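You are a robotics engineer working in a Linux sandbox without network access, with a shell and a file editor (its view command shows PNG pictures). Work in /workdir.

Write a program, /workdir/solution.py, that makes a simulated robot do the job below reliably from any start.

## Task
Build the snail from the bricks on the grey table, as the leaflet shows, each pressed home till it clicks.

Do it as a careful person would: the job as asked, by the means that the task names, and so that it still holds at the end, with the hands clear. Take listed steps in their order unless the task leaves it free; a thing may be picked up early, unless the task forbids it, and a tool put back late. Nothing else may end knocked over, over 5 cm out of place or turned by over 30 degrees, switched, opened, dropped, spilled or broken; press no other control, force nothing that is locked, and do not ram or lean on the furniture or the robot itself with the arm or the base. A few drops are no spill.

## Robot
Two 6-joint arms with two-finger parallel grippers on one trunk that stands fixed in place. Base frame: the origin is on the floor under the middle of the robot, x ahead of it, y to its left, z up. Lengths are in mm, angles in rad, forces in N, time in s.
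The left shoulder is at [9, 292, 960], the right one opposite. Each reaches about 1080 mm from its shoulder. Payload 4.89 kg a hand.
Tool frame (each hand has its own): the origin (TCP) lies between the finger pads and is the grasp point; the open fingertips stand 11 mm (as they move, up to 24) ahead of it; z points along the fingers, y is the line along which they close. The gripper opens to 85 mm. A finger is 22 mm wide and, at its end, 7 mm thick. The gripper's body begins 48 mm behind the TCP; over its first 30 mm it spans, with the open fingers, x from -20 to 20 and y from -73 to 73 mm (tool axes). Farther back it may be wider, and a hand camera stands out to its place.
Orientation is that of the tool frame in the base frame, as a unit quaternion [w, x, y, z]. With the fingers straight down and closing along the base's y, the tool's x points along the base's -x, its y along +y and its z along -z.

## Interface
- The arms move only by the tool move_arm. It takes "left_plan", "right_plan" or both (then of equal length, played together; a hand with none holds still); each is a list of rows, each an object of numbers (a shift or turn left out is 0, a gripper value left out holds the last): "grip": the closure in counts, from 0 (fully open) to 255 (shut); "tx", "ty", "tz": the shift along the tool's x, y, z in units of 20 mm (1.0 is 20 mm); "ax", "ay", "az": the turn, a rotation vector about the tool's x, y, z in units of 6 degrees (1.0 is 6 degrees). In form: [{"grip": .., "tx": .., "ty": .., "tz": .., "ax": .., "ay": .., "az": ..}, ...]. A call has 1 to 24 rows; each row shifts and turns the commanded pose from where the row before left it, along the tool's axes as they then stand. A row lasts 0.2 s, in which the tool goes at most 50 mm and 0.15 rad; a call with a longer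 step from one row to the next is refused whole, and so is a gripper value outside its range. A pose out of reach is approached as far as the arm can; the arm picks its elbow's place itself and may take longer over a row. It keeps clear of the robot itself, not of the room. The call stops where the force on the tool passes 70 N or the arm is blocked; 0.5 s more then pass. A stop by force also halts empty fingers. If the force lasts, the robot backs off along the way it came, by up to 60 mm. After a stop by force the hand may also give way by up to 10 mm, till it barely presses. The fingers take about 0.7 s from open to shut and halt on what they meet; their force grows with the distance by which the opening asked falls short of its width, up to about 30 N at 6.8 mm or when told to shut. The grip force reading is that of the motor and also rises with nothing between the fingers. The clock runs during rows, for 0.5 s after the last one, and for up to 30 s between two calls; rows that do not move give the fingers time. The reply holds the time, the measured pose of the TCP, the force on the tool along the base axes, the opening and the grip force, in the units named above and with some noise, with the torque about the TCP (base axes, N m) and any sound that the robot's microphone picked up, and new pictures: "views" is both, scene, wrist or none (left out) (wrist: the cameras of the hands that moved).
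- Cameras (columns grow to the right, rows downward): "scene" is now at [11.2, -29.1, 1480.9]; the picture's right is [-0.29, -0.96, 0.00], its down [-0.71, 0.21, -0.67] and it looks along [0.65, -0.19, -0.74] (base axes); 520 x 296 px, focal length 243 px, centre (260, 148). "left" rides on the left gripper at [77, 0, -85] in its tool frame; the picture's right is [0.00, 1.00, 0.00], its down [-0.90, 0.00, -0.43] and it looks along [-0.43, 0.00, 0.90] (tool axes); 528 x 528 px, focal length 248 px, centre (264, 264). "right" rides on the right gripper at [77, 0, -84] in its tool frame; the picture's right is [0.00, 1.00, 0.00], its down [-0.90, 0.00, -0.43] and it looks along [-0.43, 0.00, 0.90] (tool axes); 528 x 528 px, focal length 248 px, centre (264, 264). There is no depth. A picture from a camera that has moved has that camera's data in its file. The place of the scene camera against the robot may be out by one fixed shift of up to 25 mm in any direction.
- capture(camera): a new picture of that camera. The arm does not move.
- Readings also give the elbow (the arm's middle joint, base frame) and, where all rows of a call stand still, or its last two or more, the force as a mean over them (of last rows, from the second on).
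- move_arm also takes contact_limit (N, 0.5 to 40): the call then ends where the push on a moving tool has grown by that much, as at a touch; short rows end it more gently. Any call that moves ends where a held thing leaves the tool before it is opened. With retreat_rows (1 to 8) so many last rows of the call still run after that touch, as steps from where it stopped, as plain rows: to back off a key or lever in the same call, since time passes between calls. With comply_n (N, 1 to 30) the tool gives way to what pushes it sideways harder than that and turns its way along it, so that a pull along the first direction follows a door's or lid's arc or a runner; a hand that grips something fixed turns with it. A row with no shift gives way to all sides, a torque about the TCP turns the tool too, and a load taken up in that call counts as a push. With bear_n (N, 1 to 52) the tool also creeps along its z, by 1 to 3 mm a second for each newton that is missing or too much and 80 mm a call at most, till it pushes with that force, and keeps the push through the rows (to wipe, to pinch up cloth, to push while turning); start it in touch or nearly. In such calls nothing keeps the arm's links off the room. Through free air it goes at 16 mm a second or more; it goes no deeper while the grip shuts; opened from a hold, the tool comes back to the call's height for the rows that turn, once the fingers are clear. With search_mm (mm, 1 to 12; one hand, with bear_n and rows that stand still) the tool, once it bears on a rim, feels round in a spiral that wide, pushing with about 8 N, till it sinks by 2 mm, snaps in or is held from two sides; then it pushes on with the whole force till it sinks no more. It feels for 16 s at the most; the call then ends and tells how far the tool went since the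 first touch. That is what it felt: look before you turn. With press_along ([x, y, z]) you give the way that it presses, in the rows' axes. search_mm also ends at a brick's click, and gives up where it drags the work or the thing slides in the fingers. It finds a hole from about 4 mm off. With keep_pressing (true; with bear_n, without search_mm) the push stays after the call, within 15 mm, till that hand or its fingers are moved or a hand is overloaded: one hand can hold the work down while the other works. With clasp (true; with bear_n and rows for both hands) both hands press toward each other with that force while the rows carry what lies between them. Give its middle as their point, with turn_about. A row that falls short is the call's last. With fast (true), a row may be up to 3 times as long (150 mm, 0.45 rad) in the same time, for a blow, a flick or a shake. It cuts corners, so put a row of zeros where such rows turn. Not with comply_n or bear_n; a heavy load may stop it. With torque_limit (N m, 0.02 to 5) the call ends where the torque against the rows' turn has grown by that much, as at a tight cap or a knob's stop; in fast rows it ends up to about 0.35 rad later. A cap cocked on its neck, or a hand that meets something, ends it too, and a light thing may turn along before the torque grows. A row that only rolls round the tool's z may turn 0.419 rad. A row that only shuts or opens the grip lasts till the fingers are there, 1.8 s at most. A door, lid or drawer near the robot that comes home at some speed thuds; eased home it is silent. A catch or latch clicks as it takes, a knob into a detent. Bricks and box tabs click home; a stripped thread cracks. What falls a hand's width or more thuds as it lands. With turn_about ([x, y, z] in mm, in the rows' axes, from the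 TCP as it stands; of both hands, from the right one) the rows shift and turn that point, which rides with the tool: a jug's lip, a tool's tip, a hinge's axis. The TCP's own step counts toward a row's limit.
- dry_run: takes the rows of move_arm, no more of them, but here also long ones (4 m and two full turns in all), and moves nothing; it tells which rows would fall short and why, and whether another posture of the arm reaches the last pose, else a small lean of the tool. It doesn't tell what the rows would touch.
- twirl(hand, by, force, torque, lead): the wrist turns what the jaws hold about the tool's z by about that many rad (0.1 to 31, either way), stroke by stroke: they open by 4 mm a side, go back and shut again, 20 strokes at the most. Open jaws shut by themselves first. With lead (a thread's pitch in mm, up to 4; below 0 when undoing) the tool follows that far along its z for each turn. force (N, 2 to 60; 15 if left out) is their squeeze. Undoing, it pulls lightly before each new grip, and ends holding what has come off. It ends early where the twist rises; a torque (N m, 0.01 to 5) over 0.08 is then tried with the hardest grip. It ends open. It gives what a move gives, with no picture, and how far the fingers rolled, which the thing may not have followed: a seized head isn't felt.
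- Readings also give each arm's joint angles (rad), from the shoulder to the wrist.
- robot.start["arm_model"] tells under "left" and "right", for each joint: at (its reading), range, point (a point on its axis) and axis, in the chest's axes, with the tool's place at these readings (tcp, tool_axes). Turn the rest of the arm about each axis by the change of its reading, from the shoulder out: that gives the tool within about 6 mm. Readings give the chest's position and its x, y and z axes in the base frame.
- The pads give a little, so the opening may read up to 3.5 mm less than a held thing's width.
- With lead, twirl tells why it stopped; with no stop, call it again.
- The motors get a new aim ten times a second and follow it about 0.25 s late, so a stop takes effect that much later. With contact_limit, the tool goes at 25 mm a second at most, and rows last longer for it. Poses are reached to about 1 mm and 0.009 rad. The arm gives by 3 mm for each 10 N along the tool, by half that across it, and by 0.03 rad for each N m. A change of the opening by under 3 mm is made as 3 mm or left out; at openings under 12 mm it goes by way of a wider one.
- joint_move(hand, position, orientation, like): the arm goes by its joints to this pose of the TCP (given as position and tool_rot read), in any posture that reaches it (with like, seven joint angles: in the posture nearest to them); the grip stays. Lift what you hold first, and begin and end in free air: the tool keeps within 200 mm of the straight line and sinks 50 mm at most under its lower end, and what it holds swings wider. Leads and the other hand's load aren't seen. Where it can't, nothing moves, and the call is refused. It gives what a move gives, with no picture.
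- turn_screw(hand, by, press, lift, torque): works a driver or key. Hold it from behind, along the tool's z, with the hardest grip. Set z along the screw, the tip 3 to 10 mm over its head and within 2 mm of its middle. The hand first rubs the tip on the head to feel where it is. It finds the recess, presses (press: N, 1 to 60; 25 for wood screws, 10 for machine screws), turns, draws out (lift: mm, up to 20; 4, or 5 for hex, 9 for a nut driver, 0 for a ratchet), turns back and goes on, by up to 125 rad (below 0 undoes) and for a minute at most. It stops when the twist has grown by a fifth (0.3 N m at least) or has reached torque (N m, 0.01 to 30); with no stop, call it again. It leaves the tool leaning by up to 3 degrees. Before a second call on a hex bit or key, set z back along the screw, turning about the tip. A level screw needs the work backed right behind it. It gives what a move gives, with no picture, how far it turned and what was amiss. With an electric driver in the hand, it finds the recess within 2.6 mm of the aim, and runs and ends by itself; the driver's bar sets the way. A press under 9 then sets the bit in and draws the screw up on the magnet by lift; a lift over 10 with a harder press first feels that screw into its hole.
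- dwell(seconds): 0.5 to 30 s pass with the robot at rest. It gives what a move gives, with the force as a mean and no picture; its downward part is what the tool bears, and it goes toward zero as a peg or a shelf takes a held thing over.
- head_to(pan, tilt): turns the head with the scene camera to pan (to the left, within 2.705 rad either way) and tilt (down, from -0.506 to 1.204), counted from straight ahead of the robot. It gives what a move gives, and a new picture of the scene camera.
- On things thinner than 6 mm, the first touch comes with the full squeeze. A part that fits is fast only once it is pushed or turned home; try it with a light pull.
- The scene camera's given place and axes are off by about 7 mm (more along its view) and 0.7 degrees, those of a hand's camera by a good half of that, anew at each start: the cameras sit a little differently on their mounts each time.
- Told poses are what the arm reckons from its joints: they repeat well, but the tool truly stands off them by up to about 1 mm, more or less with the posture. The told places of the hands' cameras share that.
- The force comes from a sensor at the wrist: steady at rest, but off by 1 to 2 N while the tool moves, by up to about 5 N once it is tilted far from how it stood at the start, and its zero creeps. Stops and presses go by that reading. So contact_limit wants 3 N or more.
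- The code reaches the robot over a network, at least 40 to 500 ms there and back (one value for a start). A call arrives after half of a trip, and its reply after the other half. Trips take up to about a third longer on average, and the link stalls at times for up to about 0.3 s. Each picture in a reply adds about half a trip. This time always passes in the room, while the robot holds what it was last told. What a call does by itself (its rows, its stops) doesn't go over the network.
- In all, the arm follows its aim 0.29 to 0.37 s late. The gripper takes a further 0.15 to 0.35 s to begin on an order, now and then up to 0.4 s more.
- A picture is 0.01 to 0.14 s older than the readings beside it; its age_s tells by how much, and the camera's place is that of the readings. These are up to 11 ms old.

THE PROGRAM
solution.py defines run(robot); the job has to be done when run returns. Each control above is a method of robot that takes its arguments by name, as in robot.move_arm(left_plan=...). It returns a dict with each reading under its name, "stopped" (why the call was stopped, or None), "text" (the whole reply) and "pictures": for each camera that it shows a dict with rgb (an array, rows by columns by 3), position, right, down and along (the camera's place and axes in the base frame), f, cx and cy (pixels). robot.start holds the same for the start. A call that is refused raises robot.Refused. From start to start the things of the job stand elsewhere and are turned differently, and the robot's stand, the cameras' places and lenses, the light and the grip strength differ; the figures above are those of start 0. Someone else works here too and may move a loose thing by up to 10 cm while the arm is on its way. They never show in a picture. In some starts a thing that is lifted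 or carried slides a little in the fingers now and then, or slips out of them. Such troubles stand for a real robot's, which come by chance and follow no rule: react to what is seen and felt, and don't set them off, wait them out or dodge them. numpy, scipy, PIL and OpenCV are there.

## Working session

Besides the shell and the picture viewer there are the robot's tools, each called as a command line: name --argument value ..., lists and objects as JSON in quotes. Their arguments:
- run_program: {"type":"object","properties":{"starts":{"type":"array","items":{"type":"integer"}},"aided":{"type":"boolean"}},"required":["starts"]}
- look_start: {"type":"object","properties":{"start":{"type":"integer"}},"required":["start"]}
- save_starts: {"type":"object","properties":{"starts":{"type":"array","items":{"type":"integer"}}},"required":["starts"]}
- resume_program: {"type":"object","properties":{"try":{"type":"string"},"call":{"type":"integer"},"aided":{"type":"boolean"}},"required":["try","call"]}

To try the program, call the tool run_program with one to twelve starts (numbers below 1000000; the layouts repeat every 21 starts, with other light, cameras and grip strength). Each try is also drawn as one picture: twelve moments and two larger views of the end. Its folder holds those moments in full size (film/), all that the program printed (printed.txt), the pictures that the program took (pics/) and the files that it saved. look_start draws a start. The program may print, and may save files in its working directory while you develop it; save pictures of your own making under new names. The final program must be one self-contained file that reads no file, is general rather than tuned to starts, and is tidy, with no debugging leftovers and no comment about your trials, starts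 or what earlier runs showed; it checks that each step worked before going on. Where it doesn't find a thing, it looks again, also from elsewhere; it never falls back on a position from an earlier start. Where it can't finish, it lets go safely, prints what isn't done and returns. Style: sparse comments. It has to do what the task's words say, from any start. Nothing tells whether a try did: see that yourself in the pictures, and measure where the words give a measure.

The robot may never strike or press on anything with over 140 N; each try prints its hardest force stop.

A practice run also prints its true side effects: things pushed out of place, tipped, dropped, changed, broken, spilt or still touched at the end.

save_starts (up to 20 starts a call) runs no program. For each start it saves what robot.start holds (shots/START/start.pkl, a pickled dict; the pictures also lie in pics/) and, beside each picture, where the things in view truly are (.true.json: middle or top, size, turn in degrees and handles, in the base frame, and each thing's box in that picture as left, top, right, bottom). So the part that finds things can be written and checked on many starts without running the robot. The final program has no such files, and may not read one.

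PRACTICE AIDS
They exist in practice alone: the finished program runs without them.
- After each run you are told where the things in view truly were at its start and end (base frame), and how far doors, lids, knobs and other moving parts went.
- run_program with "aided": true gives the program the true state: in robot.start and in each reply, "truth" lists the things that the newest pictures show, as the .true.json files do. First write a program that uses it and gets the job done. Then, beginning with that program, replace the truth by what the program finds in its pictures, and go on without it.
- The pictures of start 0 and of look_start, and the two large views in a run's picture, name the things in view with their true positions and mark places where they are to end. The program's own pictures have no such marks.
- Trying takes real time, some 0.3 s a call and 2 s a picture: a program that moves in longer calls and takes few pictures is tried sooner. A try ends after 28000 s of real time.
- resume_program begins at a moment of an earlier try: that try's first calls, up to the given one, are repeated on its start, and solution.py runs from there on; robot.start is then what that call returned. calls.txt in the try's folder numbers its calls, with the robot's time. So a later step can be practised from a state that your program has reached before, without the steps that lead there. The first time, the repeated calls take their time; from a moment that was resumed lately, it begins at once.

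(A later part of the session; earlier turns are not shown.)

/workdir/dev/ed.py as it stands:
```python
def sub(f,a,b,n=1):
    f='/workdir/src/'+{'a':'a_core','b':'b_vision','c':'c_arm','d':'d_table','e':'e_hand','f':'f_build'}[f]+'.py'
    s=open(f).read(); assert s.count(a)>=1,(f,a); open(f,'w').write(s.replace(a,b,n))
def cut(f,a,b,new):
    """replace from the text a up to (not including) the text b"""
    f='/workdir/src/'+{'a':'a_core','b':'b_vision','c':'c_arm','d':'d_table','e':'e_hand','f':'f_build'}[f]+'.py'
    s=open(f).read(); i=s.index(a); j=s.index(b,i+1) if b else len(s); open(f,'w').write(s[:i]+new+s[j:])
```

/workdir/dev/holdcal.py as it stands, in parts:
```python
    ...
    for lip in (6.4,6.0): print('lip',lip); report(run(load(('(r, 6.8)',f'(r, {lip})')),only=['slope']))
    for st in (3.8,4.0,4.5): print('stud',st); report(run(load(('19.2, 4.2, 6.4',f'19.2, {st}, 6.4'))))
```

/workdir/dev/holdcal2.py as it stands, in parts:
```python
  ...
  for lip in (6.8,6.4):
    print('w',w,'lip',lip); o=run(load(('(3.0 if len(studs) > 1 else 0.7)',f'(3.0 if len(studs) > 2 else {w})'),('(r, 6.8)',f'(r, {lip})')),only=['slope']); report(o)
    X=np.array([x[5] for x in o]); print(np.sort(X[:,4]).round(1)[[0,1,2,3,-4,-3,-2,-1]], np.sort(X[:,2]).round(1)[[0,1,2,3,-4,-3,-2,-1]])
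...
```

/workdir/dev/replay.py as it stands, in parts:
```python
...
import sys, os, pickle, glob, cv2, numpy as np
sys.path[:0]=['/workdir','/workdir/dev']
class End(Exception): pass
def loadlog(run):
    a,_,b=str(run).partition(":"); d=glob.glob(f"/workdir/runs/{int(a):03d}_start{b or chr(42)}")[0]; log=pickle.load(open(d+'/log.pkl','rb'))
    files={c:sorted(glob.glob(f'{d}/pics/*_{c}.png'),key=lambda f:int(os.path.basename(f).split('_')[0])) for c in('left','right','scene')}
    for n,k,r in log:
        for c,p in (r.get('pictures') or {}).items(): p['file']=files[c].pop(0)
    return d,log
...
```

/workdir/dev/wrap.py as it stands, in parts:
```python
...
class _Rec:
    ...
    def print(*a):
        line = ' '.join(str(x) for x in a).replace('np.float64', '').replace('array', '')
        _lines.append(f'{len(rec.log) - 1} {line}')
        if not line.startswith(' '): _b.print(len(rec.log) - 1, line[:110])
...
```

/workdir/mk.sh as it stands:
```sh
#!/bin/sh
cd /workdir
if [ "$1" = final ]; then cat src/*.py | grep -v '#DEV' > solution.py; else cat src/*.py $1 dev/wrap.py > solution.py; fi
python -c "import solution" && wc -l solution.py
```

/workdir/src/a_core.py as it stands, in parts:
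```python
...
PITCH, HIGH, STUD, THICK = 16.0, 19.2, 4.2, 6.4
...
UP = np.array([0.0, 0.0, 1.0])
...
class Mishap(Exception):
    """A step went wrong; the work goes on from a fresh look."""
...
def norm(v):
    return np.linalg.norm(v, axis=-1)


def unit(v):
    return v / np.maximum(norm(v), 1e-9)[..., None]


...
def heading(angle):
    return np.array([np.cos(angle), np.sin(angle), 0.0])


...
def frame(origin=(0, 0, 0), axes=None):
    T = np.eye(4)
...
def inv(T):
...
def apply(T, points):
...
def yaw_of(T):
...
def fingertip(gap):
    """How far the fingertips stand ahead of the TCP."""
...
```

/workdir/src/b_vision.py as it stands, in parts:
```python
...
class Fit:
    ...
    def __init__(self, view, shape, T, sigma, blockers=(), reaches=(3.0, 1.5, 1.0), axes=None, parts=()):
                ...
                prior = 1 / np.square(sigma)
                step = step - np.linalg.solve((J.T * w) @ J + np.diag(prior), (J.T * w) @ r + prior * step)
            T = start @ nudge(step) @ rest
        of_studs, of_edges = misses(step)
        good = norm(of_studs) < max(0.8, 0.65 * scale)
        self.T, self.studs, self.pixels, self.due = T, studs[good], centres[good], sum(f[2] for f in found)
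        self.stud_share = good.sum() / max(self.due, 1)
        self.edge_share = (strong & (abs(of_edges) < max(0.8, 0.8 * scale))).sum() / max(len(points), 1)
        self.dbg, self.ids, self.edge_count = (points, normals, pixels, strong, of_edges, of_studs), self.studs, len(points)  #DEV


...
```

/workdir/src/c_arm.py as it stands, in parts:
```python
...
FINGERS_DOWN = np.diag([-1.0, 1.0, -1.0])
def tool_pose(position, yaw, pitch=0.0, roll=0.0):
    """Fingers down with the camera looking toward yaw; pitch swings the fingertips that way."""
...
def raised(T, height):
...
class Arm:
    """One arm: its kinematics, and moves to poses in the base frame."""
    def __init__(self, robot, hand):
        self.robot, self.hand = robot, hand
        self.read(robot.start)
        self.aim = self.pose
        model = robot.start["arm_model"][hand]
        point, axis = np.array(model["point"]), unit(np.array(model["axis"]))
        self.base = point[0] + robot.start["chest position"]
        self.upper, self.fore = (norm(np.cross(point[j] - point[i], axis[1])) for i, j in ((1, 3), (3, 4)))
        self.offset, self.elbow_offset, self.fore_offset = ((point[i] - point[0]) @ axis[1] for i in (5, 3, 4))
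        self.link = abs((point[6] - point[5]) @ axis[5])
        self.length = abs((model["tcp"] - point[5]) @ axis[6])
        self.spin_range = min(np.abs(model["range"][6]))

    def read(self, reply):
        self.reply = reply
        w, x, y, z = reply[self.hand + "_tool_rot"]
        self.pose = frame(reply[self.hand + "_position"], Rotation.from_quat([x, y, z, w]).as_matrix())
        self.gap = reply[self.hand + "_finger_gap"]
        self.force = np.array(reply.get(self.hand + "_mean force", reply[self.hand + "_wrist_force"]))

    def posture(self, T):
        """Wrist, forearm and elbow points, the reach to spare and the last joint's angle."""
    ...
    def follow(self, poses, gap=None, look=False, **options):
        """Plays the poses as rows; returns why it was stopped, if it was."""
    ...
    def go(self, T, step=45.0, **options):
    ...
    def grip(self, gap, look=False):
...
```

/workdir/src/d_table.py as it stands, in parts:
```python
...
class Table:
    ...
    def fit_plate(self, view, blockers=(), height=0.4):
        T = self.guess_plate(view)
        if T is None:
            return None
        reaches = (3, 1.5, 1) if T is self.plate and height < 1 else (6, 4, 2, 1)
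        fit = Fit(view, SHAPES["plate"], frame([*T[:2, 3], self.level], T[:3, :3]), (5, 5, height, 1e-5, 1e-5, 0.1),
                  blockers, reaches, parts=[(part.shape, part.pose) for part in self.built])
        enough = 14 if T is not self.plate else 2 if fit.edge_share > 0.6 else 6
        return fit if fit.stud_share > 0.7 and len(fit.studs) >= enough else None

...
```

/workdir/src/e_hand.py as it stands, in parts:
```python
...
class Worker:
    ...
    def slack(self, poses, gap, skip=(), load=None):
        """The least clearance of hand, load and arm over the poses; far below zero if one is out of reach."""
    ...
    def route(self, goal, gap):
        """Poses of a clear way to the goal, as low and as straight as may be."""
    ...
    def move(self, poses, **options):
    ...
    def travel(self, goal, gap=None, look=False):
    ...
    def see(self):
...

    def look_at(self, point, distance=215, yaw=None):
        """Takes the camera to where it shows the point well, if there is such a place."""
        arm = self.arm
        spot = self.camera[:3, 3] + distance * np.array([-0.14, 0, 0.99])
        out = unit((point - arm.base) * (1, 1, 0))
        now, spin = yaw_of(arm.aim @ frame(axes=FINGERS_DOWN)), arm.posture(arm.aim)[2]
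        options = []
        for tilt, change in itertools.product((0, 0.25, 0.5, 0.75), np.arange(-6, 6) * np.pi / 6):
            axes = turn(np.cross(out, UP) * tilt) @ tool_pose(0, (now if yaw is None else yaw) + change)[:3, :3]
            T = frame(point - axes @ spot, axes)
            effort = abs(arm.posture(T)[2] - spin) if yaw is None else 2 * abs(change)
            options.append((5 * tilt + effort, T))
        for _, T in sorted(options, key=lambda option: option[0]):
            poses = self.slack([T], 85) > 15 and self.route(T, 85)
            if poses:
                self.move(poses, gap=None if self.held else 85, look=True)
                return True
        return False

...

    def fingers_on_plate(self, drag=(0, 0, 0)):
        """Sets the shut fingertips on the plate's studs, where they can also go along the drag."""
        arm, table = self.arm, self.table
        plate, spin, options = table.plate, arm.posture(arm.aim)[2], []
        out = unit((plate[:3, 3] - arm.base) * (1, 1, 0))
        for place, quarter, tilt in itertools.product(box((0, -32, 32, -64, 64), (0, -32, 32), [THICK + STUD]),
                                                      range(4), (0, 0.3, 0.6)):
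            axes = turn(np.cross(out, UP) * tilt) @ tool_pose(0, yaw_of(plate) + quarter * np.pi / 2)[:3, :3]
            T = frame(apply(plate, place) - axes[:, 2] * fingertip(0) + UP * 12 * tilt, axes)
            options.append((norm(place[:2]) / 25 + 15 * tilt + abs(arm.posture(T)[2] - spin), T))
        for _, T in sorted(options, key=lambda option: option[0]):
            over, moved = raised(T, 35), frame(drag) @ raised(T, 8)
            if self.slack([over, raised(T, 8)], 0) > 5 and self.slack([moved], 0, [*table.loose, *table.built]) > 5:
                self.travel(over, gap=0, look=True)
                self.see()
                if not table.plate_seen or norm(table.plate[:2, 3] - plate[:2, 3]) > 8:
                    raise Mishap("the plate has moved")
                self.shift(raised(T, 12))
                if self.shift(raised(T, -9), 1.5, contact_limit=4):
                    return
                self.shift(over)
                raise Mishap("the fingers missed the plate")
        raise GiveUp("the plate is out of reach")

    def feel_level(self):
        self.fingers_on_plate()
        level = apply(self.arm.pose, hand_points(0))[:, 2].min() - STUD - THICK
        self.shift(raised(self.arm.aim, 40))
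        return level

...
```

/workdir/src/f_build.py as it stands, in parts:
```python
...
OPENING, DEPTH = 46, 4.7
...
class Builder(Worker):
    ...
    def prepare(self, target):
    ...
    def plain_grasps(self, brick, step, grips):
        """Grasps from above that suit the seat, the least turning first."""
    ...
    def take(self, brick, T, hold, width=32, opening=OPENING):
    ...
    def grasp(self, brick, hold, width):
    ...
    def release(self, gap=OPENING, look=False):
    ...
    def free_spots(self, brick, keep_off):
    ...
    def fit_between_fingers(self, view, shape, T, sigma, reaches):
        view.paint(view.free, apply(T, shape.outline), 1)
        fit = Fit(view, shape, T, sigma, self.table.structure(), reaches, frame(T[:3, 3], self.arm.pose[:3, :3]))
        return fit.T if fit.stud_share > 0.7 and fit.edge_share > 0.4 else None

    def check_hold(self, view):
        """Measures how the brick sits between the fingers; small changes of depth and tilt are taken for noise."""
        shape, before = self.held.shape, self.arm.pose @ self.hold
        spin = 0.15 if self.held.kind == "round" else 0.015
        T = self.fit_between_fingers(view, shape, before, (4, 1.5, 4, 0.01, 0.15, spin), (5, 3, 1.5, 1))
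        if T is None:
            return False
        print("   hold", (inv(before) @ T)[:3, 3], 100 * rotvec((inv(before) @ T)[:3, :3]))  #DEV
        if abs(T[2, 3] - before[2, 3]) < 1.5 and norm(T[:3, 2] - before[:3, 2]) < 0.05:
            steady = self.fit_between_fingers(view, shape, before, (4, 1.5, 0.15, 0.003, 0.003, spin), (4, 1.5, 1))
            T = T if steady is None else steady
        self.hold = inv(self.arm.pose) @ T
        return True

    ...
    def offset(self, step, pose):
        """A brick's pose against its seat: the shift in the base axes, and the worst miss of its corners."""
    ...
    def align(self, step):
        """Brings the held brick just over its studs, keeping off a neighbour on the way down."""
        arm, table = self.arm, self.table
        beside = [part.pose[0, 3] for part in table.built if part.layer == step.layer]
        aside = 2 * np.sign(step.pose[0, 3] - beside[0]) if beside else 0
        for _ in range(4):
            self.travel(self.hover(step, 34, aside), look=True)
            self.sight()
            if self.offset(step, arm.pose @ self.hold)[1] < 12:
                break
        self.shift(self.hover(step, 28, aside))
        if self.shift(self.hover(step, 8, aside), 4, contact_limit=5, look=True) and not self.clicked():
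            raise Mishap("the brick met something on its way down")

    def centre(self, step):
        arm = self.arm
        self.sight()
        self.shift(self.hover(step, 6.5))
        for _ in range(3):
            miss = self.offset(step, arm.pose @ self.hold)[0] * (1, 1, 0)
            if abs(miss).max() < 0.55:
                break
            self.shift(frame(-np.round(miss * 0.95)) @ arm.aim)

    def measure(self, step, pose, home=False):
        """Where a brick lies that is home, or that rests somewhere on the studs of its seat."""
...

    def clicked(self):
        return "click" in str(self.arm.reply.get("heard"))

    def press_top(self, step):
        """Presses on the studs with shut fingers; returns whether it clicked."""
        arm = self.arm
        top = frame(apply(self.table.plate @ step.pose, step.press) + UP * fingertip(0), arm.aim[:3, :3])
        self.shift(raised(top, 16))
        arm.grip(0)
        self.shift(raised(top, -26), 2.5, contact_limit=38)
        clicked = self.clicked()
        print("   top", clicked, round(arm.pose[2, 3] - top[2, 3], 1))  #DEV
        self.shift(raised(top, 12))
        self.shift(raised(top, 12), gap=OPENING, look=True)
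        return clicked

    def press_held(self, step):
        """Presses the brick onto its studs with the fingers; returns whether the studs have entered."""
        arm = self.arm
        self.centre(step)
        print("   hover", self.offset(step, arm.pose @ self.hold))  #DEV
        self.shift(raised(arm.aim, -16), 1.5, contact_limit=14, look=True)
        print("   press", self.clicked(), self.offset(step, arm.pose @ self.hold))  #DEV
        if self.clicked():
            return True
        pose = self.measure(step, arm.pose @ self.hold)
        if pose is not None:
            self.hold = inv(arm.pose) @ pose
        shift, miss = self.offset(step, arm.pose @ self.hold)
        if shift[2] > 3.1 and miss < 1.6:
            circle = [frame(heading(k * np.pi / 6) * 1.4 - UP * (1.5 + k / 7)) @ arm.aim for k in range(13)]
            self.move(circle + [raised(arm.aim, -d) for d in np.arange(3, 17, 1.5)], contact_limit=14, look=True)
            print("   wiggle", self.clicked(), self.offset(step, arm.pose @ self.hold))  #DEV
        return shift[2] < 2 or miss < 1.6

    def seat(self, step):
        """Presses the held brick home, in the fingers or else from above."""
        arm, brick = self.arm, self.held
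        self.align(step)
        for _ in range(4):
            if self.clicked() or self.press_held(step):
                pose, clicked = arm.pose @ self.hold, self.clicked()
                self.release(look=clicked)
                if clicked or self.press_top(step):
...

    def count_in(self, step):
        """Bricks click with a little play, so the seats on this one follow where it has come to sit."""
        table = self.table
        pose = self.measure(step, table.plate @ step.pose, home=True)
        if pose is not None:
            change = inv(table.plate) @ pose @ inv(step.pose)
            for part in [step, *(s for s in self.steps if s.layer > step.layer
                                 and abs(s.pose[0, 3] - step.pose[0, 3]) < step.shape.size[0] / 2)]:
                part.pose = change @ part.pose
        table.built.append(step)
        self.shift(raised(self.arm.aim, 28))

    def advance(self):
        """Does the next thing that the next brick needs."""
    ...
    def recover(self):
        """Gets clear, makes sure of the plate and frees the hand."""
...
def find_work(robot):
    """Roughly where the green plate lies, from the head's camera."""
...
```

```bash
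cd /workdir && grep -h -B3 "wiggle" runs/012*/full.txt | grep -E "hover|press|measure|wiggle" | cut -c1-90; python - <<'EOF'
import sys; sys.path[:0]=['dev']
from replay import *
for run in ('006','007','008','009','005'):
    try:
        d,log=loadlog(int(run))
    except Exception as e: print(run,e); continue
    for i,(n,k,r) in enumerate(log):
        if 'search_mm' in k: print(run,i,{a:b for a,b in k.items() if 'plan' not in a},r.get('stopped'),r.get('heard'),[ (a,b) for a,b in r.items() if a not in log[i-1][2] and a!='pictures'])
EOF
```

```text
38    hover (([-0.07, -0.41,  6.44]), (0.44))
39    press False (([ 0.13, -0.21,  2.94]), (0.27))
39    measure False True (([ 0.28, -0.16,  3.31]), (0.43))
40    wiggle False (([ 1.53, -0.29,  3.31]), (1.68))
62    hover (([0.24, 1.35, 7.08]), (1.38))
63    press False (([0.34, 1.35, 3.98]), (1.4))
63    measure False True (([0.2 , 1.54, 3.95]), (1.57))
64    wiggle False (([1.11, 0.71, 4.13]), (1.35))
76    hover (([ 0.15, -0.22,  6.78]), (0.34))
77    press False (([-0.17,  0.25,  4.66]), (0.33))
77    measure False True (([-0.49,  0.06,  4.22]), (0.52))
78    wiggle True (([ 0.54, -0.18,  0.13]), (0.6))
30    hover (([0.46, 0.19, 6.08]), (0.61))
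31    press False (([0.07, 0.69, 4.38]), (0.8))
31    measure False True (([0.42, 0.73, 4.18]), (0.98))
32    wiggle False (([1.04, 0.69, 2.78]), (1.39))
190    hover (([ 0.4 , -0.1 ,  6.59]), (0.47))
191    press False (([ 0.57, -0.09,  4.29]), (0.58))
191    measure False True (([ 0.35, -0.15,  3.73]), (0.38))
192    wiggle True (([ 0.51, -0.22, -0.27]), (0.63))
90    hover (([ 0.07, -0.03,  6.56]), (0.24))
91    press False (([-0.03, -0.13,  3.06]), (0.27))
91    measure False True (([0.06, 0.34, 3.27]), (0.39))
92    wiggle False (([ 1.14, -0.95,  3.27]), (1.56))
131    hover (([ 0.17, -0.1 ,  6.37]), (0.25))
132    press False (([ 0.32, -0.24,  3.67]), (0.45))
132    measure False True (([ 0.18, -0.14,  3.1 ]), (0.35))
133    wiggle True (([ 0.36, -0.24, -1.  ]), (0.56))
27    hover (([0.5 , 0.23, 6.1 ]), (0.6))
28    press False (([ 0.77, -0.58,  3.7 ]), (1.06))
28    measure False True (([-0.16, -0.72,  4.07]), (0.81))
29    wiggle False (([ 0.04, -0.82,  4.07]), (0.89))
114    hover (([ 0.  , -0.32,  6.78]), (0.32))
115    press False (([0.54, 0.14, 4.29]), (0.56))
115    measure False True (([1.49, 0.31, 3.85]), (1.58))
116    wiggle False (([ 1.66, -0.5 ,  3.95]), (1.85))
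126    hover (([-0.19, -0.26,  6.64]), (0.35))
127    press False (([-0.49, -0.16,  3.94]), (0.57))
127    measure False True (([-0.49, -0.48,  4.04]), (0.78))
128    wiggle False (([ 0.8 , -0.92, -0.26]), (1.31))
144    hover (([ 0.27, -0.  ,  6.67]), (0.34))
145    press False (([ 0.17, -0.  ,  4.37]), (0.24))
145    measure False True (([-0.29, -0.14,  3.58]), (0.38))
146    wiggle True (([ 0.09, -0.86, -0.62]), (0.92))
157    hover (([ 0.51, -0.27,  6.66]), (0.61))
158    press False (([ 0.61, -0.17,  3.96]), (0.67))
158    measure False True (([ 0.65, -0.31,  4.02]), (0.72))
159    wiggle True (([ 1.22, -1.46, -0.17]), (1.9))
87    hover (([-0.47, -0.43,  5.86]), (0.73))
88    press False (([-0.18, -0.26,  3.56]), (0.36))
88    measure False True (([-0.  ,  0.01,  3.87]), (0.02))
89    wiggle False (([ 1.2 , -0.46,  2.97]), (1.3))
32    hover (([-0.26,  0.29,  6.83]), (0.59))
33    press False (([-0.06,  0.3 ,  3.23]), (0.47))
33    measure False True (([ 0.03, -0.08,  3.15]), (0.14))
34    wiggle False (([ 1.13, -1.08,  3.15]), (1.62))
64    hover (([0.22, 0.25, 6.65]), (0.42))
65    press False (([0.17, 0.41, 2.85]), (0.52))
65    measure False True (([ 0.02, -0.23,  3.17]), (0.28))
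66    wiggle False (([ 0.72, -0.93,  3.27]), (1.24))
180    hover (([0.09, 0.45, 6.76]), (0.54))
181    press False (([-0.21,  0.65,  3.66]), (0.78))
181    measure False True (([-0.03,  1.19,  3.35]), (1.37))
182    wiggle True (([ 1.37,  0.88, -0.94]), (1.85))
136    hover (([ 0.41, -0.36,  6.25]), (0.58))
137    press False (([ 0.11, -0.56,  4.35]), (0.62))
137    measure False True (([ 0.08, -0.4 ,  3.59]), (0.41))
138    wiggle True (([ 0.51, -0.88, -0.91]), (1.02))
164    hover (([ 0.35, -0.51,  6.89]), (0.62))
165    press False (([ 0.45, -0.41,  4.09]), (0.61))
165    measure False True (([0.04, 0.19, 3.16]), (0.25))
166    wiggle True (([ 1.06,  0.14, -0.95]), (1.12))
179    hover (([ 0.54, -0.37,  6.07]), (0.66))
180    press False (([ 0.74, -0.47,  4.07]), (0.88))
180    measure False True (([ 0.8 , -0.55,  3.14]), (1.0))
181    wiggle False (([ 1.62, -0.69,  3.14]), (1.79))
006 [Errno 2] No such file or directory: '/workdir/runs/006_start4/log.pkl'
007 [Errno 2] No such file or directory: '/workdir/runs/007_start4/log.pkl'
005 [Errno 2] No such file or directory: '/workdir/runs/005_start2/log.pkl'
```

```bash
cd /workdir && sed -n 45,85p dev/e5.py; cut -c1-260 runs/007_start4/printed.txt | head -60
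```

```text
        f = Fit(v, S, a.pose @ hold, np.array([3, 1, 3, .005, .1, .01 if sh != 'round' else .2])); h2 = inv(a.pose) @ f.T; print(' hold', f.stud_share, f.edge_share, (inv(hold) @ h2)[:3, 3], rotvec((inv(hold) @ h2)[:3, :3]) * 57.3); hold = h2
        g = Fit(v, P, plate, np.array([5, 5, .5, .003, .003, .1]), blockers=[(S, f.T)] + [(s_, plate @ T_) for s_, T_ in built]); print(' plate', len(g.ids), g.due, g.edge_share, g.T[:3, 3] - plate[:3, 3]); plate = flat(*g.T[:3, 3], yaw_of(g.T))
        goal = plate @ seat
        def rel():
            D = inv(goal) @ a.pose @ hold; return np.r_[D[:3, 3], rotvec(D[:3, :3]) * 57.3]
        def check(tag):
            nonlocal plate
            v = view()
            g = Fit(v, P, plate, np.array([5, 5, .5, .003, .003, .1]), blockers=[(s_, plate @ T_) for s_, T_ in built] + [(S, plate @ seat)])
            f = Fit(v, S, g.T @ seat, np.array([3, 3, 3, .1, .1, .1])); D = inv(g.T @ seat) @ f.T
            print(' ', tag, 'plate moved', g.T[:3, 3] - plate[:3, 3], 'brick', D[:3, 3], rotvec(D[:3, :3]) * 57.3, f.stud_share, TT[name]['centre']); plate = flat(*g.T[:2, 3], 740, yaw_of(g.T))
        G = goal @ frame([*o, 0]) @ inv(hold)
        a.go(raised(G, 6)); print('  hover', rel())
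        opt = dict(search_mm=3) if mode == 'search' else {}
        a.follow([a.aim] * 8, bear_n=15, **opt); say('  bear'); print('   ', rel())
        if st['k'] < 9: print(a.reply['text'])
        a.follow([a.aim], look=True); say('  after'); check('held')
        a.grip(44); say('  open'); a.aim = a.pose; a.go(raised(a.aim, 35), look=True); say('  up'); check('free'); a.aim = a.pose
        goal = plate @ seat
        top = tool_pose(apply(goal, [-8 if sh == 'slope' else 0, 0, HIGH + STUD + 24]), yaw_of(a.pose @ frame(axes=FINGERS_DOWN)))
        a.go(raised(top, 10), gap=0); a.grip(0)
        opt = dict(search_mm=3) if mode == 'topsearch' else {}
        a.follow([a.aim] * 10, bear_n=45, **opt); say('  top'); print('    dz', a.pose[:3, 3] - top[:3, 3])
        a.follow([a.aim] * 2); say('  top2')
        a.aim = a.pose; a.go(raised(a.aim, 30)); say('  up'); a.aim = a.pose; a.go(raised(top, 15), gap=46, look=True); check('end')
        built.append((S, seat))
mount [  -1.05    3.43   -2.54   -1.1    -0.7     0.8   822.87 -325.87  141.81] 0.15006590592324945
yellow two-by-four brick 1.0 1.0 [ 701.77 -366.66  739.43] [ 703. -366.  740.]
grip [ 701.6 -367.   769.1] F [ 0.12 -0.12  0.38] gap 31.5 {'time_s': 20.9} 
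 hold 1.0 1.0 [-0.71 -0.93  0.31] [ 0.06 -0.57 -0.  ]
 plate 20 20 0.6823529411764706 [ 0.26  0.23 -0.15]
  hover [ 1.02  0.69  5.1  -0.25 -0.11 -0.28]
  bear [ 815.7 -313.4  779.4] F [-0.38 -0.16  7.85] gap 31.5 {'time_s': 46.2, 'the right tool went since the first touch': [1.3, 2.8, -0.1]} 
    [ 1.35  3.89  3.79 -0.32 -0.26  0.09]
time_s: 46.2
left_position: [329.7, 130.0, 1249.5]
left_tool_rot: [0.0, -0.001, 1.0, 0.0]
left_wrist_force: [0.1, -0.5, 0.6]
left_mean force: [-0.21, -0.4, 0.55]
left_moment: [0.08, 0.02, 0.01]
left_finger_gap: 85.3
left_grasp_force: 0.0
left_joint angles: [0.476, -0.239, 0.0, 1.501, 1.264, 1.571, 0.476]
left_elbow: [-32.9, 460.0, 1373.0]
right_position: [815.7, -313.4, 779.4]
right_tool_rot: [-0.005, 0.326, 0.945, -0.002]
right_wrist_force: [-1.8, 0.5, 8.3]
right_mean force: [-0.38, -0.16, 7.85]
right_moment: [-0.11, -0.07, 0.0]
right_finger_gap: 31.5
right_grasp_force: 21.6
right_joint angles: [-0.037, 0.869, 0.0, 1.274, 2.131, 1.571, 0.63]
right_elbow: [383.9, -425.1, 1235.0]
right joints allow a turn about the tool's z of: [2.443, -3.665]
the right tool went since the first touch: [1.3, 2.8, -0.1]
chest position: [-0.2, 0.3, 960.1]
chest axes: [[1.0, 0.0, 0.0003], [0.0, 1.0, -0.0001], [-0.0003, 0.0001, 1.0]]
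head pan, tilt: [-0.199, 0.878]
  after [ 815.7 -313.4  779.4] F [-2.28 -0.07  8.16] gap 31.5 {'time_s': 47.4} 
  held plate moved [-0.38  0.41  0.1 ] brick [-2.28  1.69  1.33] [ 5.65 -0.59  0.99] 0.4 [815.0, -313.0, 762.0]
  open [ 815.6 -313.4  779.3] F [-0.21 -0.13  0.1 ] gap 44.7 {'time_s': 49.3} 
  up [ 816.  -313.3  810.5] F [ 0.2 -0.4  0.1] gap 44.7 {'time_s': 50.4} 
  free plate moved [-0.03 -0.2  -0.22] brick [ 4.11 -0.31 -2.57] [-0.76 -6.27 -1.19] 0.0 [815.0, -313.0, 762.0]
  top [ 809.8 -316.2  798.2] F [-9.2  -0.13 32.59] gap 0.0 {'time_s': 55.7} 
    dz [-0.32 -0.63  4.4 ]
  top2 [ 809.9 -316.2  798.2] F [-12.18  -0.28  43.43] gap 0.0 {'time_s': 57.0} 
  up [ 810.1 -316.1  805.3] F [-0.3 -0.2 -0.2] gap 0.0 {'time_s': 58.0} 
  end plate moved [ 0.84 -0.11 -0.29] brick [-3.77 -4.04  7.88] [-10.74   0.6   -0.09] 0.0 [816.0, -313.0, 762.0]
yellow two-by-two sloped brick 1.0 0.9545454545454546 [ 578.62 -254.96  739.47] [ 580. -254.  740.]
grip [ 582.2 -258.9  771.1] F [ 0.4  -0.31  0.42] gap 31.5 {'time_s': 66.6} 
 hold 1.0 1.0 [-0.22  0.77 -0.7 ] [-0.12 -0.25 -0.4 ]
 plate 6 6 0.921875 [ 0.43  0.21 -0.25]
  hover [-0.27  0.24  5.81  0.16 -0.03 -0.02]
  bear [ 778.6 -288.5  777.4] F [-2.14 -0.79 11.64] gap 31.5 {'time_s': 74.3, 'heard': 'click'} 
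    [-0.76 -0.09 -1.12  0.05  0.29 -0.17]
  after [ 778.6 -288.5  777.3] F [-2.81 -0.95 15.87] gap 31.5 {'time_s': 75.5} 
  held plate moved [-0.35  0.24 -0.22] brick [-0.33 -0.21 -0.45] [-0.99 -0.    0.31] 1.0 [774.0, -285.0, 758.0]
  open [ 778.6 -288.5  777.3] F [-0.12 -0.09  0.46] gap 44.7 {'time_s': 77.4} 
  up [ 778.2 -288.1  804.5] F [ 0.2 -0.3  0. ] gap 44.7 {'time_s': 78.5} 
  free plate moved [-0.01  0.01 -0.29] brick [-0.66 -0.26 -1.05] [-0.8   0.13  0.21] 1.0 [774.0, -285.0, 758.0]
  top [ 779.7 -290.9  794. ] F [-8.07 -0.98 30.13] gap 0.0 {'time_s': 83.9} 
    dz [ 0.19 -0.32  0.2 ]
  top2 [ 779.8 -290.9  794. ] F [-11.62  -1.46  44.51] gap 0.0 {'time_s': 85.0} 
  up [ 779.8 -291.1  801.7] F [-0.1 -0.3 -0.5] gap 0.0 {'time_s': 85.9} 
  end plate moved [ 0.58 -0.12 -0.25] brick [-0.72 -0.24 -1.14] [-0.8   0.18  0.48] 1.0 [775.0, -285.0, 758.0]
blue two-by-four brick 1.0 0.9125 [ 833.75 -512.01  739.55] [ 834. -512.  740.]
```

```bash
cd /workdir && python dev/replay.py calls 12:2 112 147; python dev/replay.py calls 12:10 58 66
```

```text
112 move 1 [831.5, -333.8, 823.7] 31.4 [0.6, 0.5, 0.1]   
113 move 7 5 [831.5, -334.1, 803.5] 31.4 [0.4, 0.5, -0.1]   PIC
114 move 1 [829.8, -335.5, 802.6] 31.4 [0.6, 0.5, -0.4]   
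115 move 12 14 [830.3, -334.8, 800.1] 31.4 [0.8, 0.6, 1.0]  ght hand): the force on the tool changed by as muc PIC
116 move 24 14 [830.3, -335.7, 800.2] 31.4 [0.5, 0.5, 0.9]  ight hand): the force on the tool changed by as mu PIC
117 move 1 g 117 [830.0, -335.5, 800.1] 46.2 [0.6, 0.3, -0.4]   
118 move 1 [829.6, -335.4, 828.5] 46.2 [0.8, 0.9, -0.3]   
119 move 1 g 255 [829.7, -335.2, 828.3] 0.0 [0.6, 0.7, -0.3]   
120 move 17 38 [830.3, -335.3, 817.0] 0.0 [0.4, 0.1, 3.7]  ight hand): the force on the tool changed by as mu 
121 move 1 [829.0, -335.6, 823.6] 0.0 [0.6, 0.3, -0.4]   
122 move 2 g 117 [829.0, -335.3, 823.8] 46.2 [0.5, 0.3, -0.5]   PIC
123 move 4 [830.1, -335.9, 799.7] 46.2 [0.9, 0.5, 0.0]   
124 move 1 g 255 [830.0, -335.9, 799.6] 31.4 [1.0, 0.2, 0.1]   
125 move 2 [829.9, -335.7, 804.6] 31.4 [0.7, 0.7, -0.6]   PIC
126 move 1 [830.6, -337.4, 802.6] 31.4 [0.5, 0.5, -0.3]   
127 move 12 14 [830.2, -337.5, 799.9] 31.4 [0.6, 0.5, 0.7]  ght hand): the force on the tool changed by as muc PIC
128 move 24 14 [831.6, -337.8, 795.6] 31.4 [0.6, 0.1, 0.5]  ight hand): the force on the tool changed by as mu PIC
129 move 1 g 117 [830.5, -337.1, 795.9] 46.2 [0.5, 0.5, -0.1]   
130 move 1 [831.1, -336.3, 828.6] 46.2 [0.3, 0.7, -0.5]   
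131 move 1 g 255 [831.2, -336.2, 828.6] 0.0 [0.7, 0.5, -0.3]   
132 move 17 38 [831.8, -337.2, 813.3] 0.0 [1.0, 0.3, 3.1] click ight hand): the force on the tool changed by as mu 
133 move 1 [830.7, -337.0, 823.0] 0.0 [0.5, 0.2, -0.7]   
134 move 2 g 117 [830.8, -337.0, 823.3] 45.9 [0.5, 0.2, -0.7]   PIC
135 move 1 [831.4, -337.1, 850.9] 45.9 [0.5, 0.2, -0.4]   
136 move 11 g 117 [905.3, -573.2, 807.3] 45.9 [0.5, 0.7, -0.4]   PIC
137 move 1 [905.0, -572.9, 790.4] 45.9 [0.5, 0.8, -0.1]   
138 move 6 5 [905.1, -572.8, 770.7] 45.9 [0.5, 0.1, -0.1]   
139 move 1 g 255 [905.2, -572.7, 770.8] 31.4 [0.6, 0.3, 0.0]   
140 move 2 [904.8, -573.7, 808.4] 31.4 [0.5, 0.6, -0.7]   
141 move 14 [755.7, -361.0, 850.7] 31.4 [1.0, 0.1, -0.5]   PIC
142 move 1 [755.4, -361.3, 843.8] 31.4 [0.4, 0.4, -0.2]   
143 move 7 5 [755.3, -361.0, 823.8] 31.4 [0.4, 0.1, -0.1]   PIC
144 move 1 [755.5, -361.1, 822.1] 31.4 [0.3, 0.3, -0.3]   
145 move 12 14 [755.4, -361.1, 819.8] 31.4 [0.6, 0.5, 0.9]  ght hand): the force on the tool changed by as muc PIC
146 move 24 14 [755.7, -361.7, 815.6] 31.4 [0.6, 0.4, 1.6] click ight hand): the force on the tool changed by as mu PIC
58 move 7 5 [696.1, -260.9, 784.6] 31.6 [-0.2, -0.1, 0.5]   PIC
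59 move 1 [697.2, -261.1, 783.6] 31.6 [-0.1, -0.4, 0.2]   
60 move 1 [697.6, -262.8, 783.9] 31.6 [-0.4, 0.1, -0.1]   
61 move 1 [697.6, -262.8, 783.9] 31.6 [-0.5, 0.4, 0.0]   
62 move 1 [697.5, -260.6, 783.8] 31.6 [-0.3, -0.7, 0.4]   
63 move 12 14 [697.6, -260.6, 780.7] 31.6 [-0.3, -0.4, 2.4]  ght hand): the force on the tool changed by as muc PIC
64 move 24 14 [698.5, -261.3, 780.9] 31.6 [-0.1, 0.1, 0.7]  ight hand): the force on the tool changed by as mu PIC
65 move 1 g 117 [697.7, -260.9, 780.8] 46.4 [0.0, -0.2, 0.0]   
```

```bash
cd /workdir && cp -r src /tmp/src_012 && cat > /tmp/p1.py <<'EOF'
import sys; sys.path[:0]=['/workdir/dev']
from ed import *
sub('a','19.2, 4.2, 6.4','19.2, 4.0, 6.4')
sub('a','(r, 6.8)','(r, THICK)')
sub('c','''        self.robot, self.hand = robot, hand
''','''        self.robot, self.hand, self.clicked = robot, hand, False
''')
sub('c','''        self.force = np.array(reply.get(self.hand + "_mean force", reply[self.hand + "_wrist_force"]))
''','''        self.clicked |= "click" in str(reply.get("heard"))
''')
sub('d','''        return fit if fit.stud_share > 0.7 and len(fit.studs) >= enough else None''',
'''        return fit if fit.sound and len(fit.studs) >= enough else None''')
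sub('b','''        self.dbg, self.ids''','''        self.sound = self.stud_share > 0.7 or (self.stud_share > 0.45 and self.stud_share + self.edge_share > 1.2)
        self.dbg, self.ids''')
sub('e','def fingers_on_plate(self, drag=(0, 0, 0)):','def fingers_on_plate(self, drag=(0, 0, 0), doubt=10):')
sub('e','''                self.shift(raised(T, 12))
                if self.shift(raised(T, -9), 1.5, contact_limit=4):''','''                self.shift(raised(T, doubt))
                if self.shift(raised(T, -doubt), 1.5, contact_limit=4):''')
sub('e','''        self.fingers_on_plate()
''','''        self.fingers_on_plate(doubt=20)
''')
sub('f','''        return fit.T if fit.stud_share > 0.7 and fit.edge_share > 0.4 else None''',
'''        return fit.T if (fit.sound and fit.edge_share > 0.4) or fit.edge_share > 0.85 else None''')
sub('f','''        T = self.fit_between_fingers(view, shape, before, (4, 1.5, 4, 0.01, 0.15, spin), (5, 3, 1.5, 1))
        if T is None:
            return False
''','''        for tilt in (0.025, 0.2):
            T = self.fit_between_fingers(view, shape, before, (4, 1.5, 4, 0.01, tilt, spin), (5, 3, 1.5, 1))
            if T is not None:
                break
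        else:
            return False
''')
sub('f','and not self.clicked():\n            raise Mishap("the brick met','and not arm.clicked:\n            raise Mishap("the brick met')
sub('f','''        for _ in range(3):
            miss = self.offset''','''        for _ in range(6):
            miss = self.offset''')
cut('f','    def clicked(self):','    def count_in','''    def press_top(self, step):
        """Presses on the studs with shut fingers, and harder if the brick is down but has not clicked."""
        arm = self.arm
        top = frame(apply(self.table.plate @ step.pose, step.press) + UP * fingertip(0), arm.aim[:3, :3])
        self.shift(raised(top, 16))
        arm.grip(0)
        self.shift(raised(top, -26), 2.5, contact_limit=38)
        print("   top", arm.clicked, round(arm.pose[2, 3] - top[2, 3], 1))  #DEV
        if not arm.clicked and arm.pose[2, 3] < top[2, 3] + 3.2:
            arm.follow([arm.aim] * 12, bear_n=52)
            arm.aim = arm.pose
            print("hard top", arm.clicked, round(arm.pose[2, 3] - top[2, 3], 1))  #DEV
        self.shift(raised(top, 12))
        self.shift(raised(top, 12), gap=OPENING, look=True)

    def press_held(self, step):
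        """Presses the brick onto its studs with the fingers; returns whether the studs have entered."""
        arm = self.arm
        self.centre(step)
        print("   hover", self.offset(step, arm.pose @ self.hold))  #DEV
        self.shift(raised(arm.aim, -16), 1.5, contact_limit=14, look=True)
        print("   press", arm.clicked, self.offset(step, arm.pose @ self.hold))  #DEV
        if arm.clicked:
            return True
        felt = self.offset(step, arm.pose @ self.hold)[0][2]
        pose = self.measure(step, arm.pose @ self.hold)
        if pose is not None:
            self.hold = inv(arm.pose) @ pose
        shift, miss = self.offset(step, arm.pose @ self.hold)
        height = (felt + shift[2]) / 2
        if height > 3.1 and miss < 2:
            start, middle = arm.pose[2, 3], frame(-shift * (0.7, 0.7, 0)) @ arm.aim
            circle = [frame(heading(k * np.pi / 6) * 1.4 - UP * (1.5 + k / 8)) @ middle for k in range(13)]
            self.move(circle + [raised(middle, -d) for d in np.arange(3, 18, 1.4)], contact_limit=14, look=True)
            height += arm.pose[2, 3] - start
            print("   wiggle", arm.clicked, round(height, 1), self.offset(step, arm.pose @ self.hold))  #DEV
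        return arm.clicked or height < 2 or (height < 3.7 and miss < 2)

    def seat(self, step):
        """Presses the held brick home, in the fingers or else from above."""
        arm, brick = self.arm, self.held
        arm.clicked = False
        self.align(step)
        for attempt in range(5):
            if arm.clicked or self.press_held(step) or attempt in (1, 3):
                pose = arm.pose @ self.hold
                self.release(look=arm.clicked)
                if not arm.clicked:
                    self.press_top(step)
                if arm.clicked:
                    return self.count_in(step)
                pose = self.measure(step, pose)
                if pose is None:
                    raise Mishap(f"the {step} left its seat")
                if self.offset(step, pose)[0][2] < 1.5:
                    self.press_top(step)
                    return self.count_in(step)
                self.shift(pose @ inv(self.hold), 8)
                self.grasp(brick, self.hold, 32)
            self.shift(raised(arm.pose, 6), look=True)
        raise Mishap(f"the {step} did not go home")

''')
EOF
python /tmp/p1.py && grep -n "clicked()" src/*.py; grep -n "\.force" src/*.py; python - <<'EOF'
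import sys; sys.path[:0]=['/workdir/dev']
from replay import *
d,log=loadlog('12:13')
for k in (182,183,184,185,186,192,193,194):
    r=log[k][2]; print(k,r.get('stopped'),r.get('heard'),r['right_position'],r['right_finger_gap'],[t for t in r.get('truth',[]) if 'white' in str(t.get('name'))][:1])
print(log[20][2].keys())
EOF
```

```text
182 None None [525.1, -75.4, 770.5] 31.7 [{'name': 'white round brick', 'centre': [525.0, -75.0, 752.0], 'size': [32.0, 32.0, 23.0], 'yaw': 140.0, 'tilt': 0, 'foot_top_z': [740.0, 763.0]}]
183 stopped in row 2 (right hand): the held thing left the tool; the commanded pose is now the measured one None [524.7, -75.8, 808.3] 19.8 [{'name': 'white round brick', 'centre': [536.0, -74.0, 752.0], 'size': [32.0, 32.0, 23.0], 'yaw': 143.0, 'tilt': 0, 'foot_top_z': [740.0, 763.0]}]
184 None None [524.5, -75.9, 833.4] 0.0 [{'name': 'white round brick', 'centre': [536.0, -74.0, 752.0], 'size': [32.0, 32.0, 23.0], 'yaw': 143.0, 'tilt': 0, 'foot_top_z': [740.0, 763.0]}]
185 None None [798.6, -497.3, 867.9] 84.8 [{'name': 'white round brick', 'centre': [536.0, -74.0, 752.0], 'size': [32.0, 32.0, 23.0], 'yaw': 143.0, 'tilt': 0, 'foot_top_z': [740.0, 763.0]}]
186 None None [559.9, -105.8, 872.7] 84.8 [{'name': 'white round brick', 'centre': [536.0, -74.0, 752.0], 'size': [32.0, 32.0, 23.0], 'yaw': 143.0, 'tilt': 0, 'foot_top_z': [740.0, 763.0]}]
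192 stopped in row 10 (right hand): the held thing left the tool; the commanded pose is now the measured one thud [651.4, -243.2, 899.7] 0.0 [{'name': 'white round brick', 'centre': [649.0, -227.0, 752.0], 'size': [32.0, 32.0, 23.0], 'yaw': 149.0, 'tilt': 0, 'foot_top_z': [740.0, 763.0]}]
193 None None [651.4, -243.2, 924.4] 0.0 [{'name': 'white round brick', 'centre': [649.0, -227.0, 752.0], 'size': [32.0, 32.0, 23.0], 'yaw': 149.0, 'tilt': 0, 'foot_top_z': [740.0, 763.0]}]
194 None None [797.5, -497.9, 867.9] 85.1 [{'name': 'white round brick', 'centre': [649.0, -227.0, 752.0], 'size': [32.0, 32.0, 23.0], 'yaw': 149.0, 'tilt': 0, 'foot_top_z': [740.0, 763.0]}]
dict_keys(['stopped', 'time_s', 'left_position', 'left_tool_rot', 'left_wrist_force', 'left_moment', 'left_finger_gap', 'left_grasp_force', 'left_joint angles', 'left_elbow', 'right_position', 'right_tool_rot', 'right_wrist_force', 'right_moment', 'right_finger_gap', 'right_grasp_force', 'right_joint angles', 'right_elbow', "right joints allow a turn about the tool's z of", 'chest position', 'chest axes', 'head pan, tilt', 'truth', 'pictures'])
```

```bash
cd /workdir && cat > /tmp/p2.py <<'EOF'
import sys; sys.path[:0]=['/workdir/dev']
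from ed import *
sub('e','def look_at(self, point, distance=215, yaw=None):','def look_at(self, point, distance=215, yaw=None, side=0.0):')
sub('e','distance * np.array([-0.14, 0, 0.99])','distance * unit(np.array([-0.14 - 0.3 * abs(side), side, 1]))')
EOF
python /tmp/p2.py; cat > dev/e7.py <<'EOF'

def run(robot):
    target = find_work(robot)
    hand, idle = ("left", "right") if target[1] > 0 else ("right", "left")
    other = Arm(robot, idle)
    other.go(frame([330, np.sign(other.base[1]) * 130, 1250], other.pose[:3, :3]))
    B = Builder(robot, hand); B.prepare(target); t, arm = B.table, B.arm
    rng = np.random.default_rng(int(abs(target[0]) * 100))
    N = int(rng.integers(3, 6)); troubled = False
    while len(t.built) < N:
        try: B.recover() if troubled else B.advance(); troubled = False
        except Mishap as m: print('again', m); troubled = True
    cases = []
    for n, step in enumerate(B.steps[N:][::-1]):
        try:
            bricks = [b for b in t.loose if (b.colour, b.kind) == (step.colour, step.kind)]
            if not bricks: continue
            brick = bricks[0]; g = B.plain_grasps(brick, step, step.grips)
            if not g: continue
            B.take(brick, *g[0])
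            mode = rng.choice(['tilt', 'tilt', 'roll', 'flip', 'plate', 'edge', 'struct']) if n else rng.choice(['tilt', 'flip', 'struct'])
            spots = B.free_spots(brick, [])
            for k in range(300):
                yaw = rng.uniform(-3, 3); p = spots[rng.integers(len(spots))]
                if mode == 'tilt': T = tool_pose(p + UP * 60, yaw, rng.choice([-1, 1]) * 1.2)
                if mode == 'roll': T = tool_pose(p + UP * 75, yaw, 0, rng.choice([-1, 1]) * 1.15)
                if mode == 'flip': T = tool_pose(p + UP * (90 + k / 3), yaw, 2.3 - k / 400)
                if mode == 'plate': T = tool_pose(apply(t.plate, [rng.uniform(-60, 60), rng.choice([-36, 36]), 110]), yaw)
                if mode == 'edge': T = tool_pose(apply(t.plate, [rng.uniform(-60, 60), rng.choice([-50, 50]), 100]), yaw)
                if mode == 'struct': T = tool_pose(apply(t.plate, [rng.uniform(-60, 60), rng.uniform(-22, 22), 125]), yaw)
                if B.slack([T], 60) > 10 and B.route(T, 60): break
            B.travel(T); B.release(60); B.shift(raised(arm.aim, 40))
            B.look_at(np.r_[T[:2, 3], 752], 240)
            name = {'2x2': 'two-by-two brick', '2x3': 'two-by-three', '2x4': 'two-by-four', 'slope': 'sloped', 'round': 'round'}[step.kind]
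            tr = [x for x in arm.reply['truth'] if step.colour in x['name'] and name in x['name']]
            B.see()
            if not tr: print(mode, step, 'not in view'); continue
            tr = min(tr, key=lambda x: norm(np.array(x['centre'][:2]) - T[:2, 3])); c = np.array(tr['centre'])
            print(mode, step, tr['centre'], tr['tilt'], 'found' if any(norm(b.middle - c) < 20 for b in t.loose) else '')
            views = [(arm.reply['pictures'][hand], arm.pose, arm.gap)]
            yaw = yaw_of(arm.aim @ frame(axes=FINGERS_DOWN)); yaw2 = yaw + 1.57 * (1 if arm.posture(arm.aim)[2] > 0 else -1)
            for y, side in ((yaw, 0.7), (yaw, -0.7), (yaw2, -0.7), (yaw2, 0.7)):
                if B.look_at(c + rng.normal(0, 6, 3), 210, y, side): views.append((arm.reply['pictures'][hand], arm.pose, arm.gap))
            cases.append(dict(mode=mode, colour=step.colour, kind=step.kind, truth=tr, views=views, mount=B.mount, level=t.level, plate=t.plate, built=[(s.colour, s.kind, s.pose) for s in t.built], loose=[(b.colour, b.kind, b.pose) for b in t.loose], leaflet=t.leaflet.__dict__, ground=list(t.ground), all=arm.reply['truth']))
            _pickle.dump(cases, open('cases.pkl', 'wb'))
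        except Mishap as m:
            print('again', m)
            if B.held: B.release(60)
            B.shift(raised(arm.aim, 40))
EOF
./mk.sh dev/e7.py
```

```text
1466 solution.py
```

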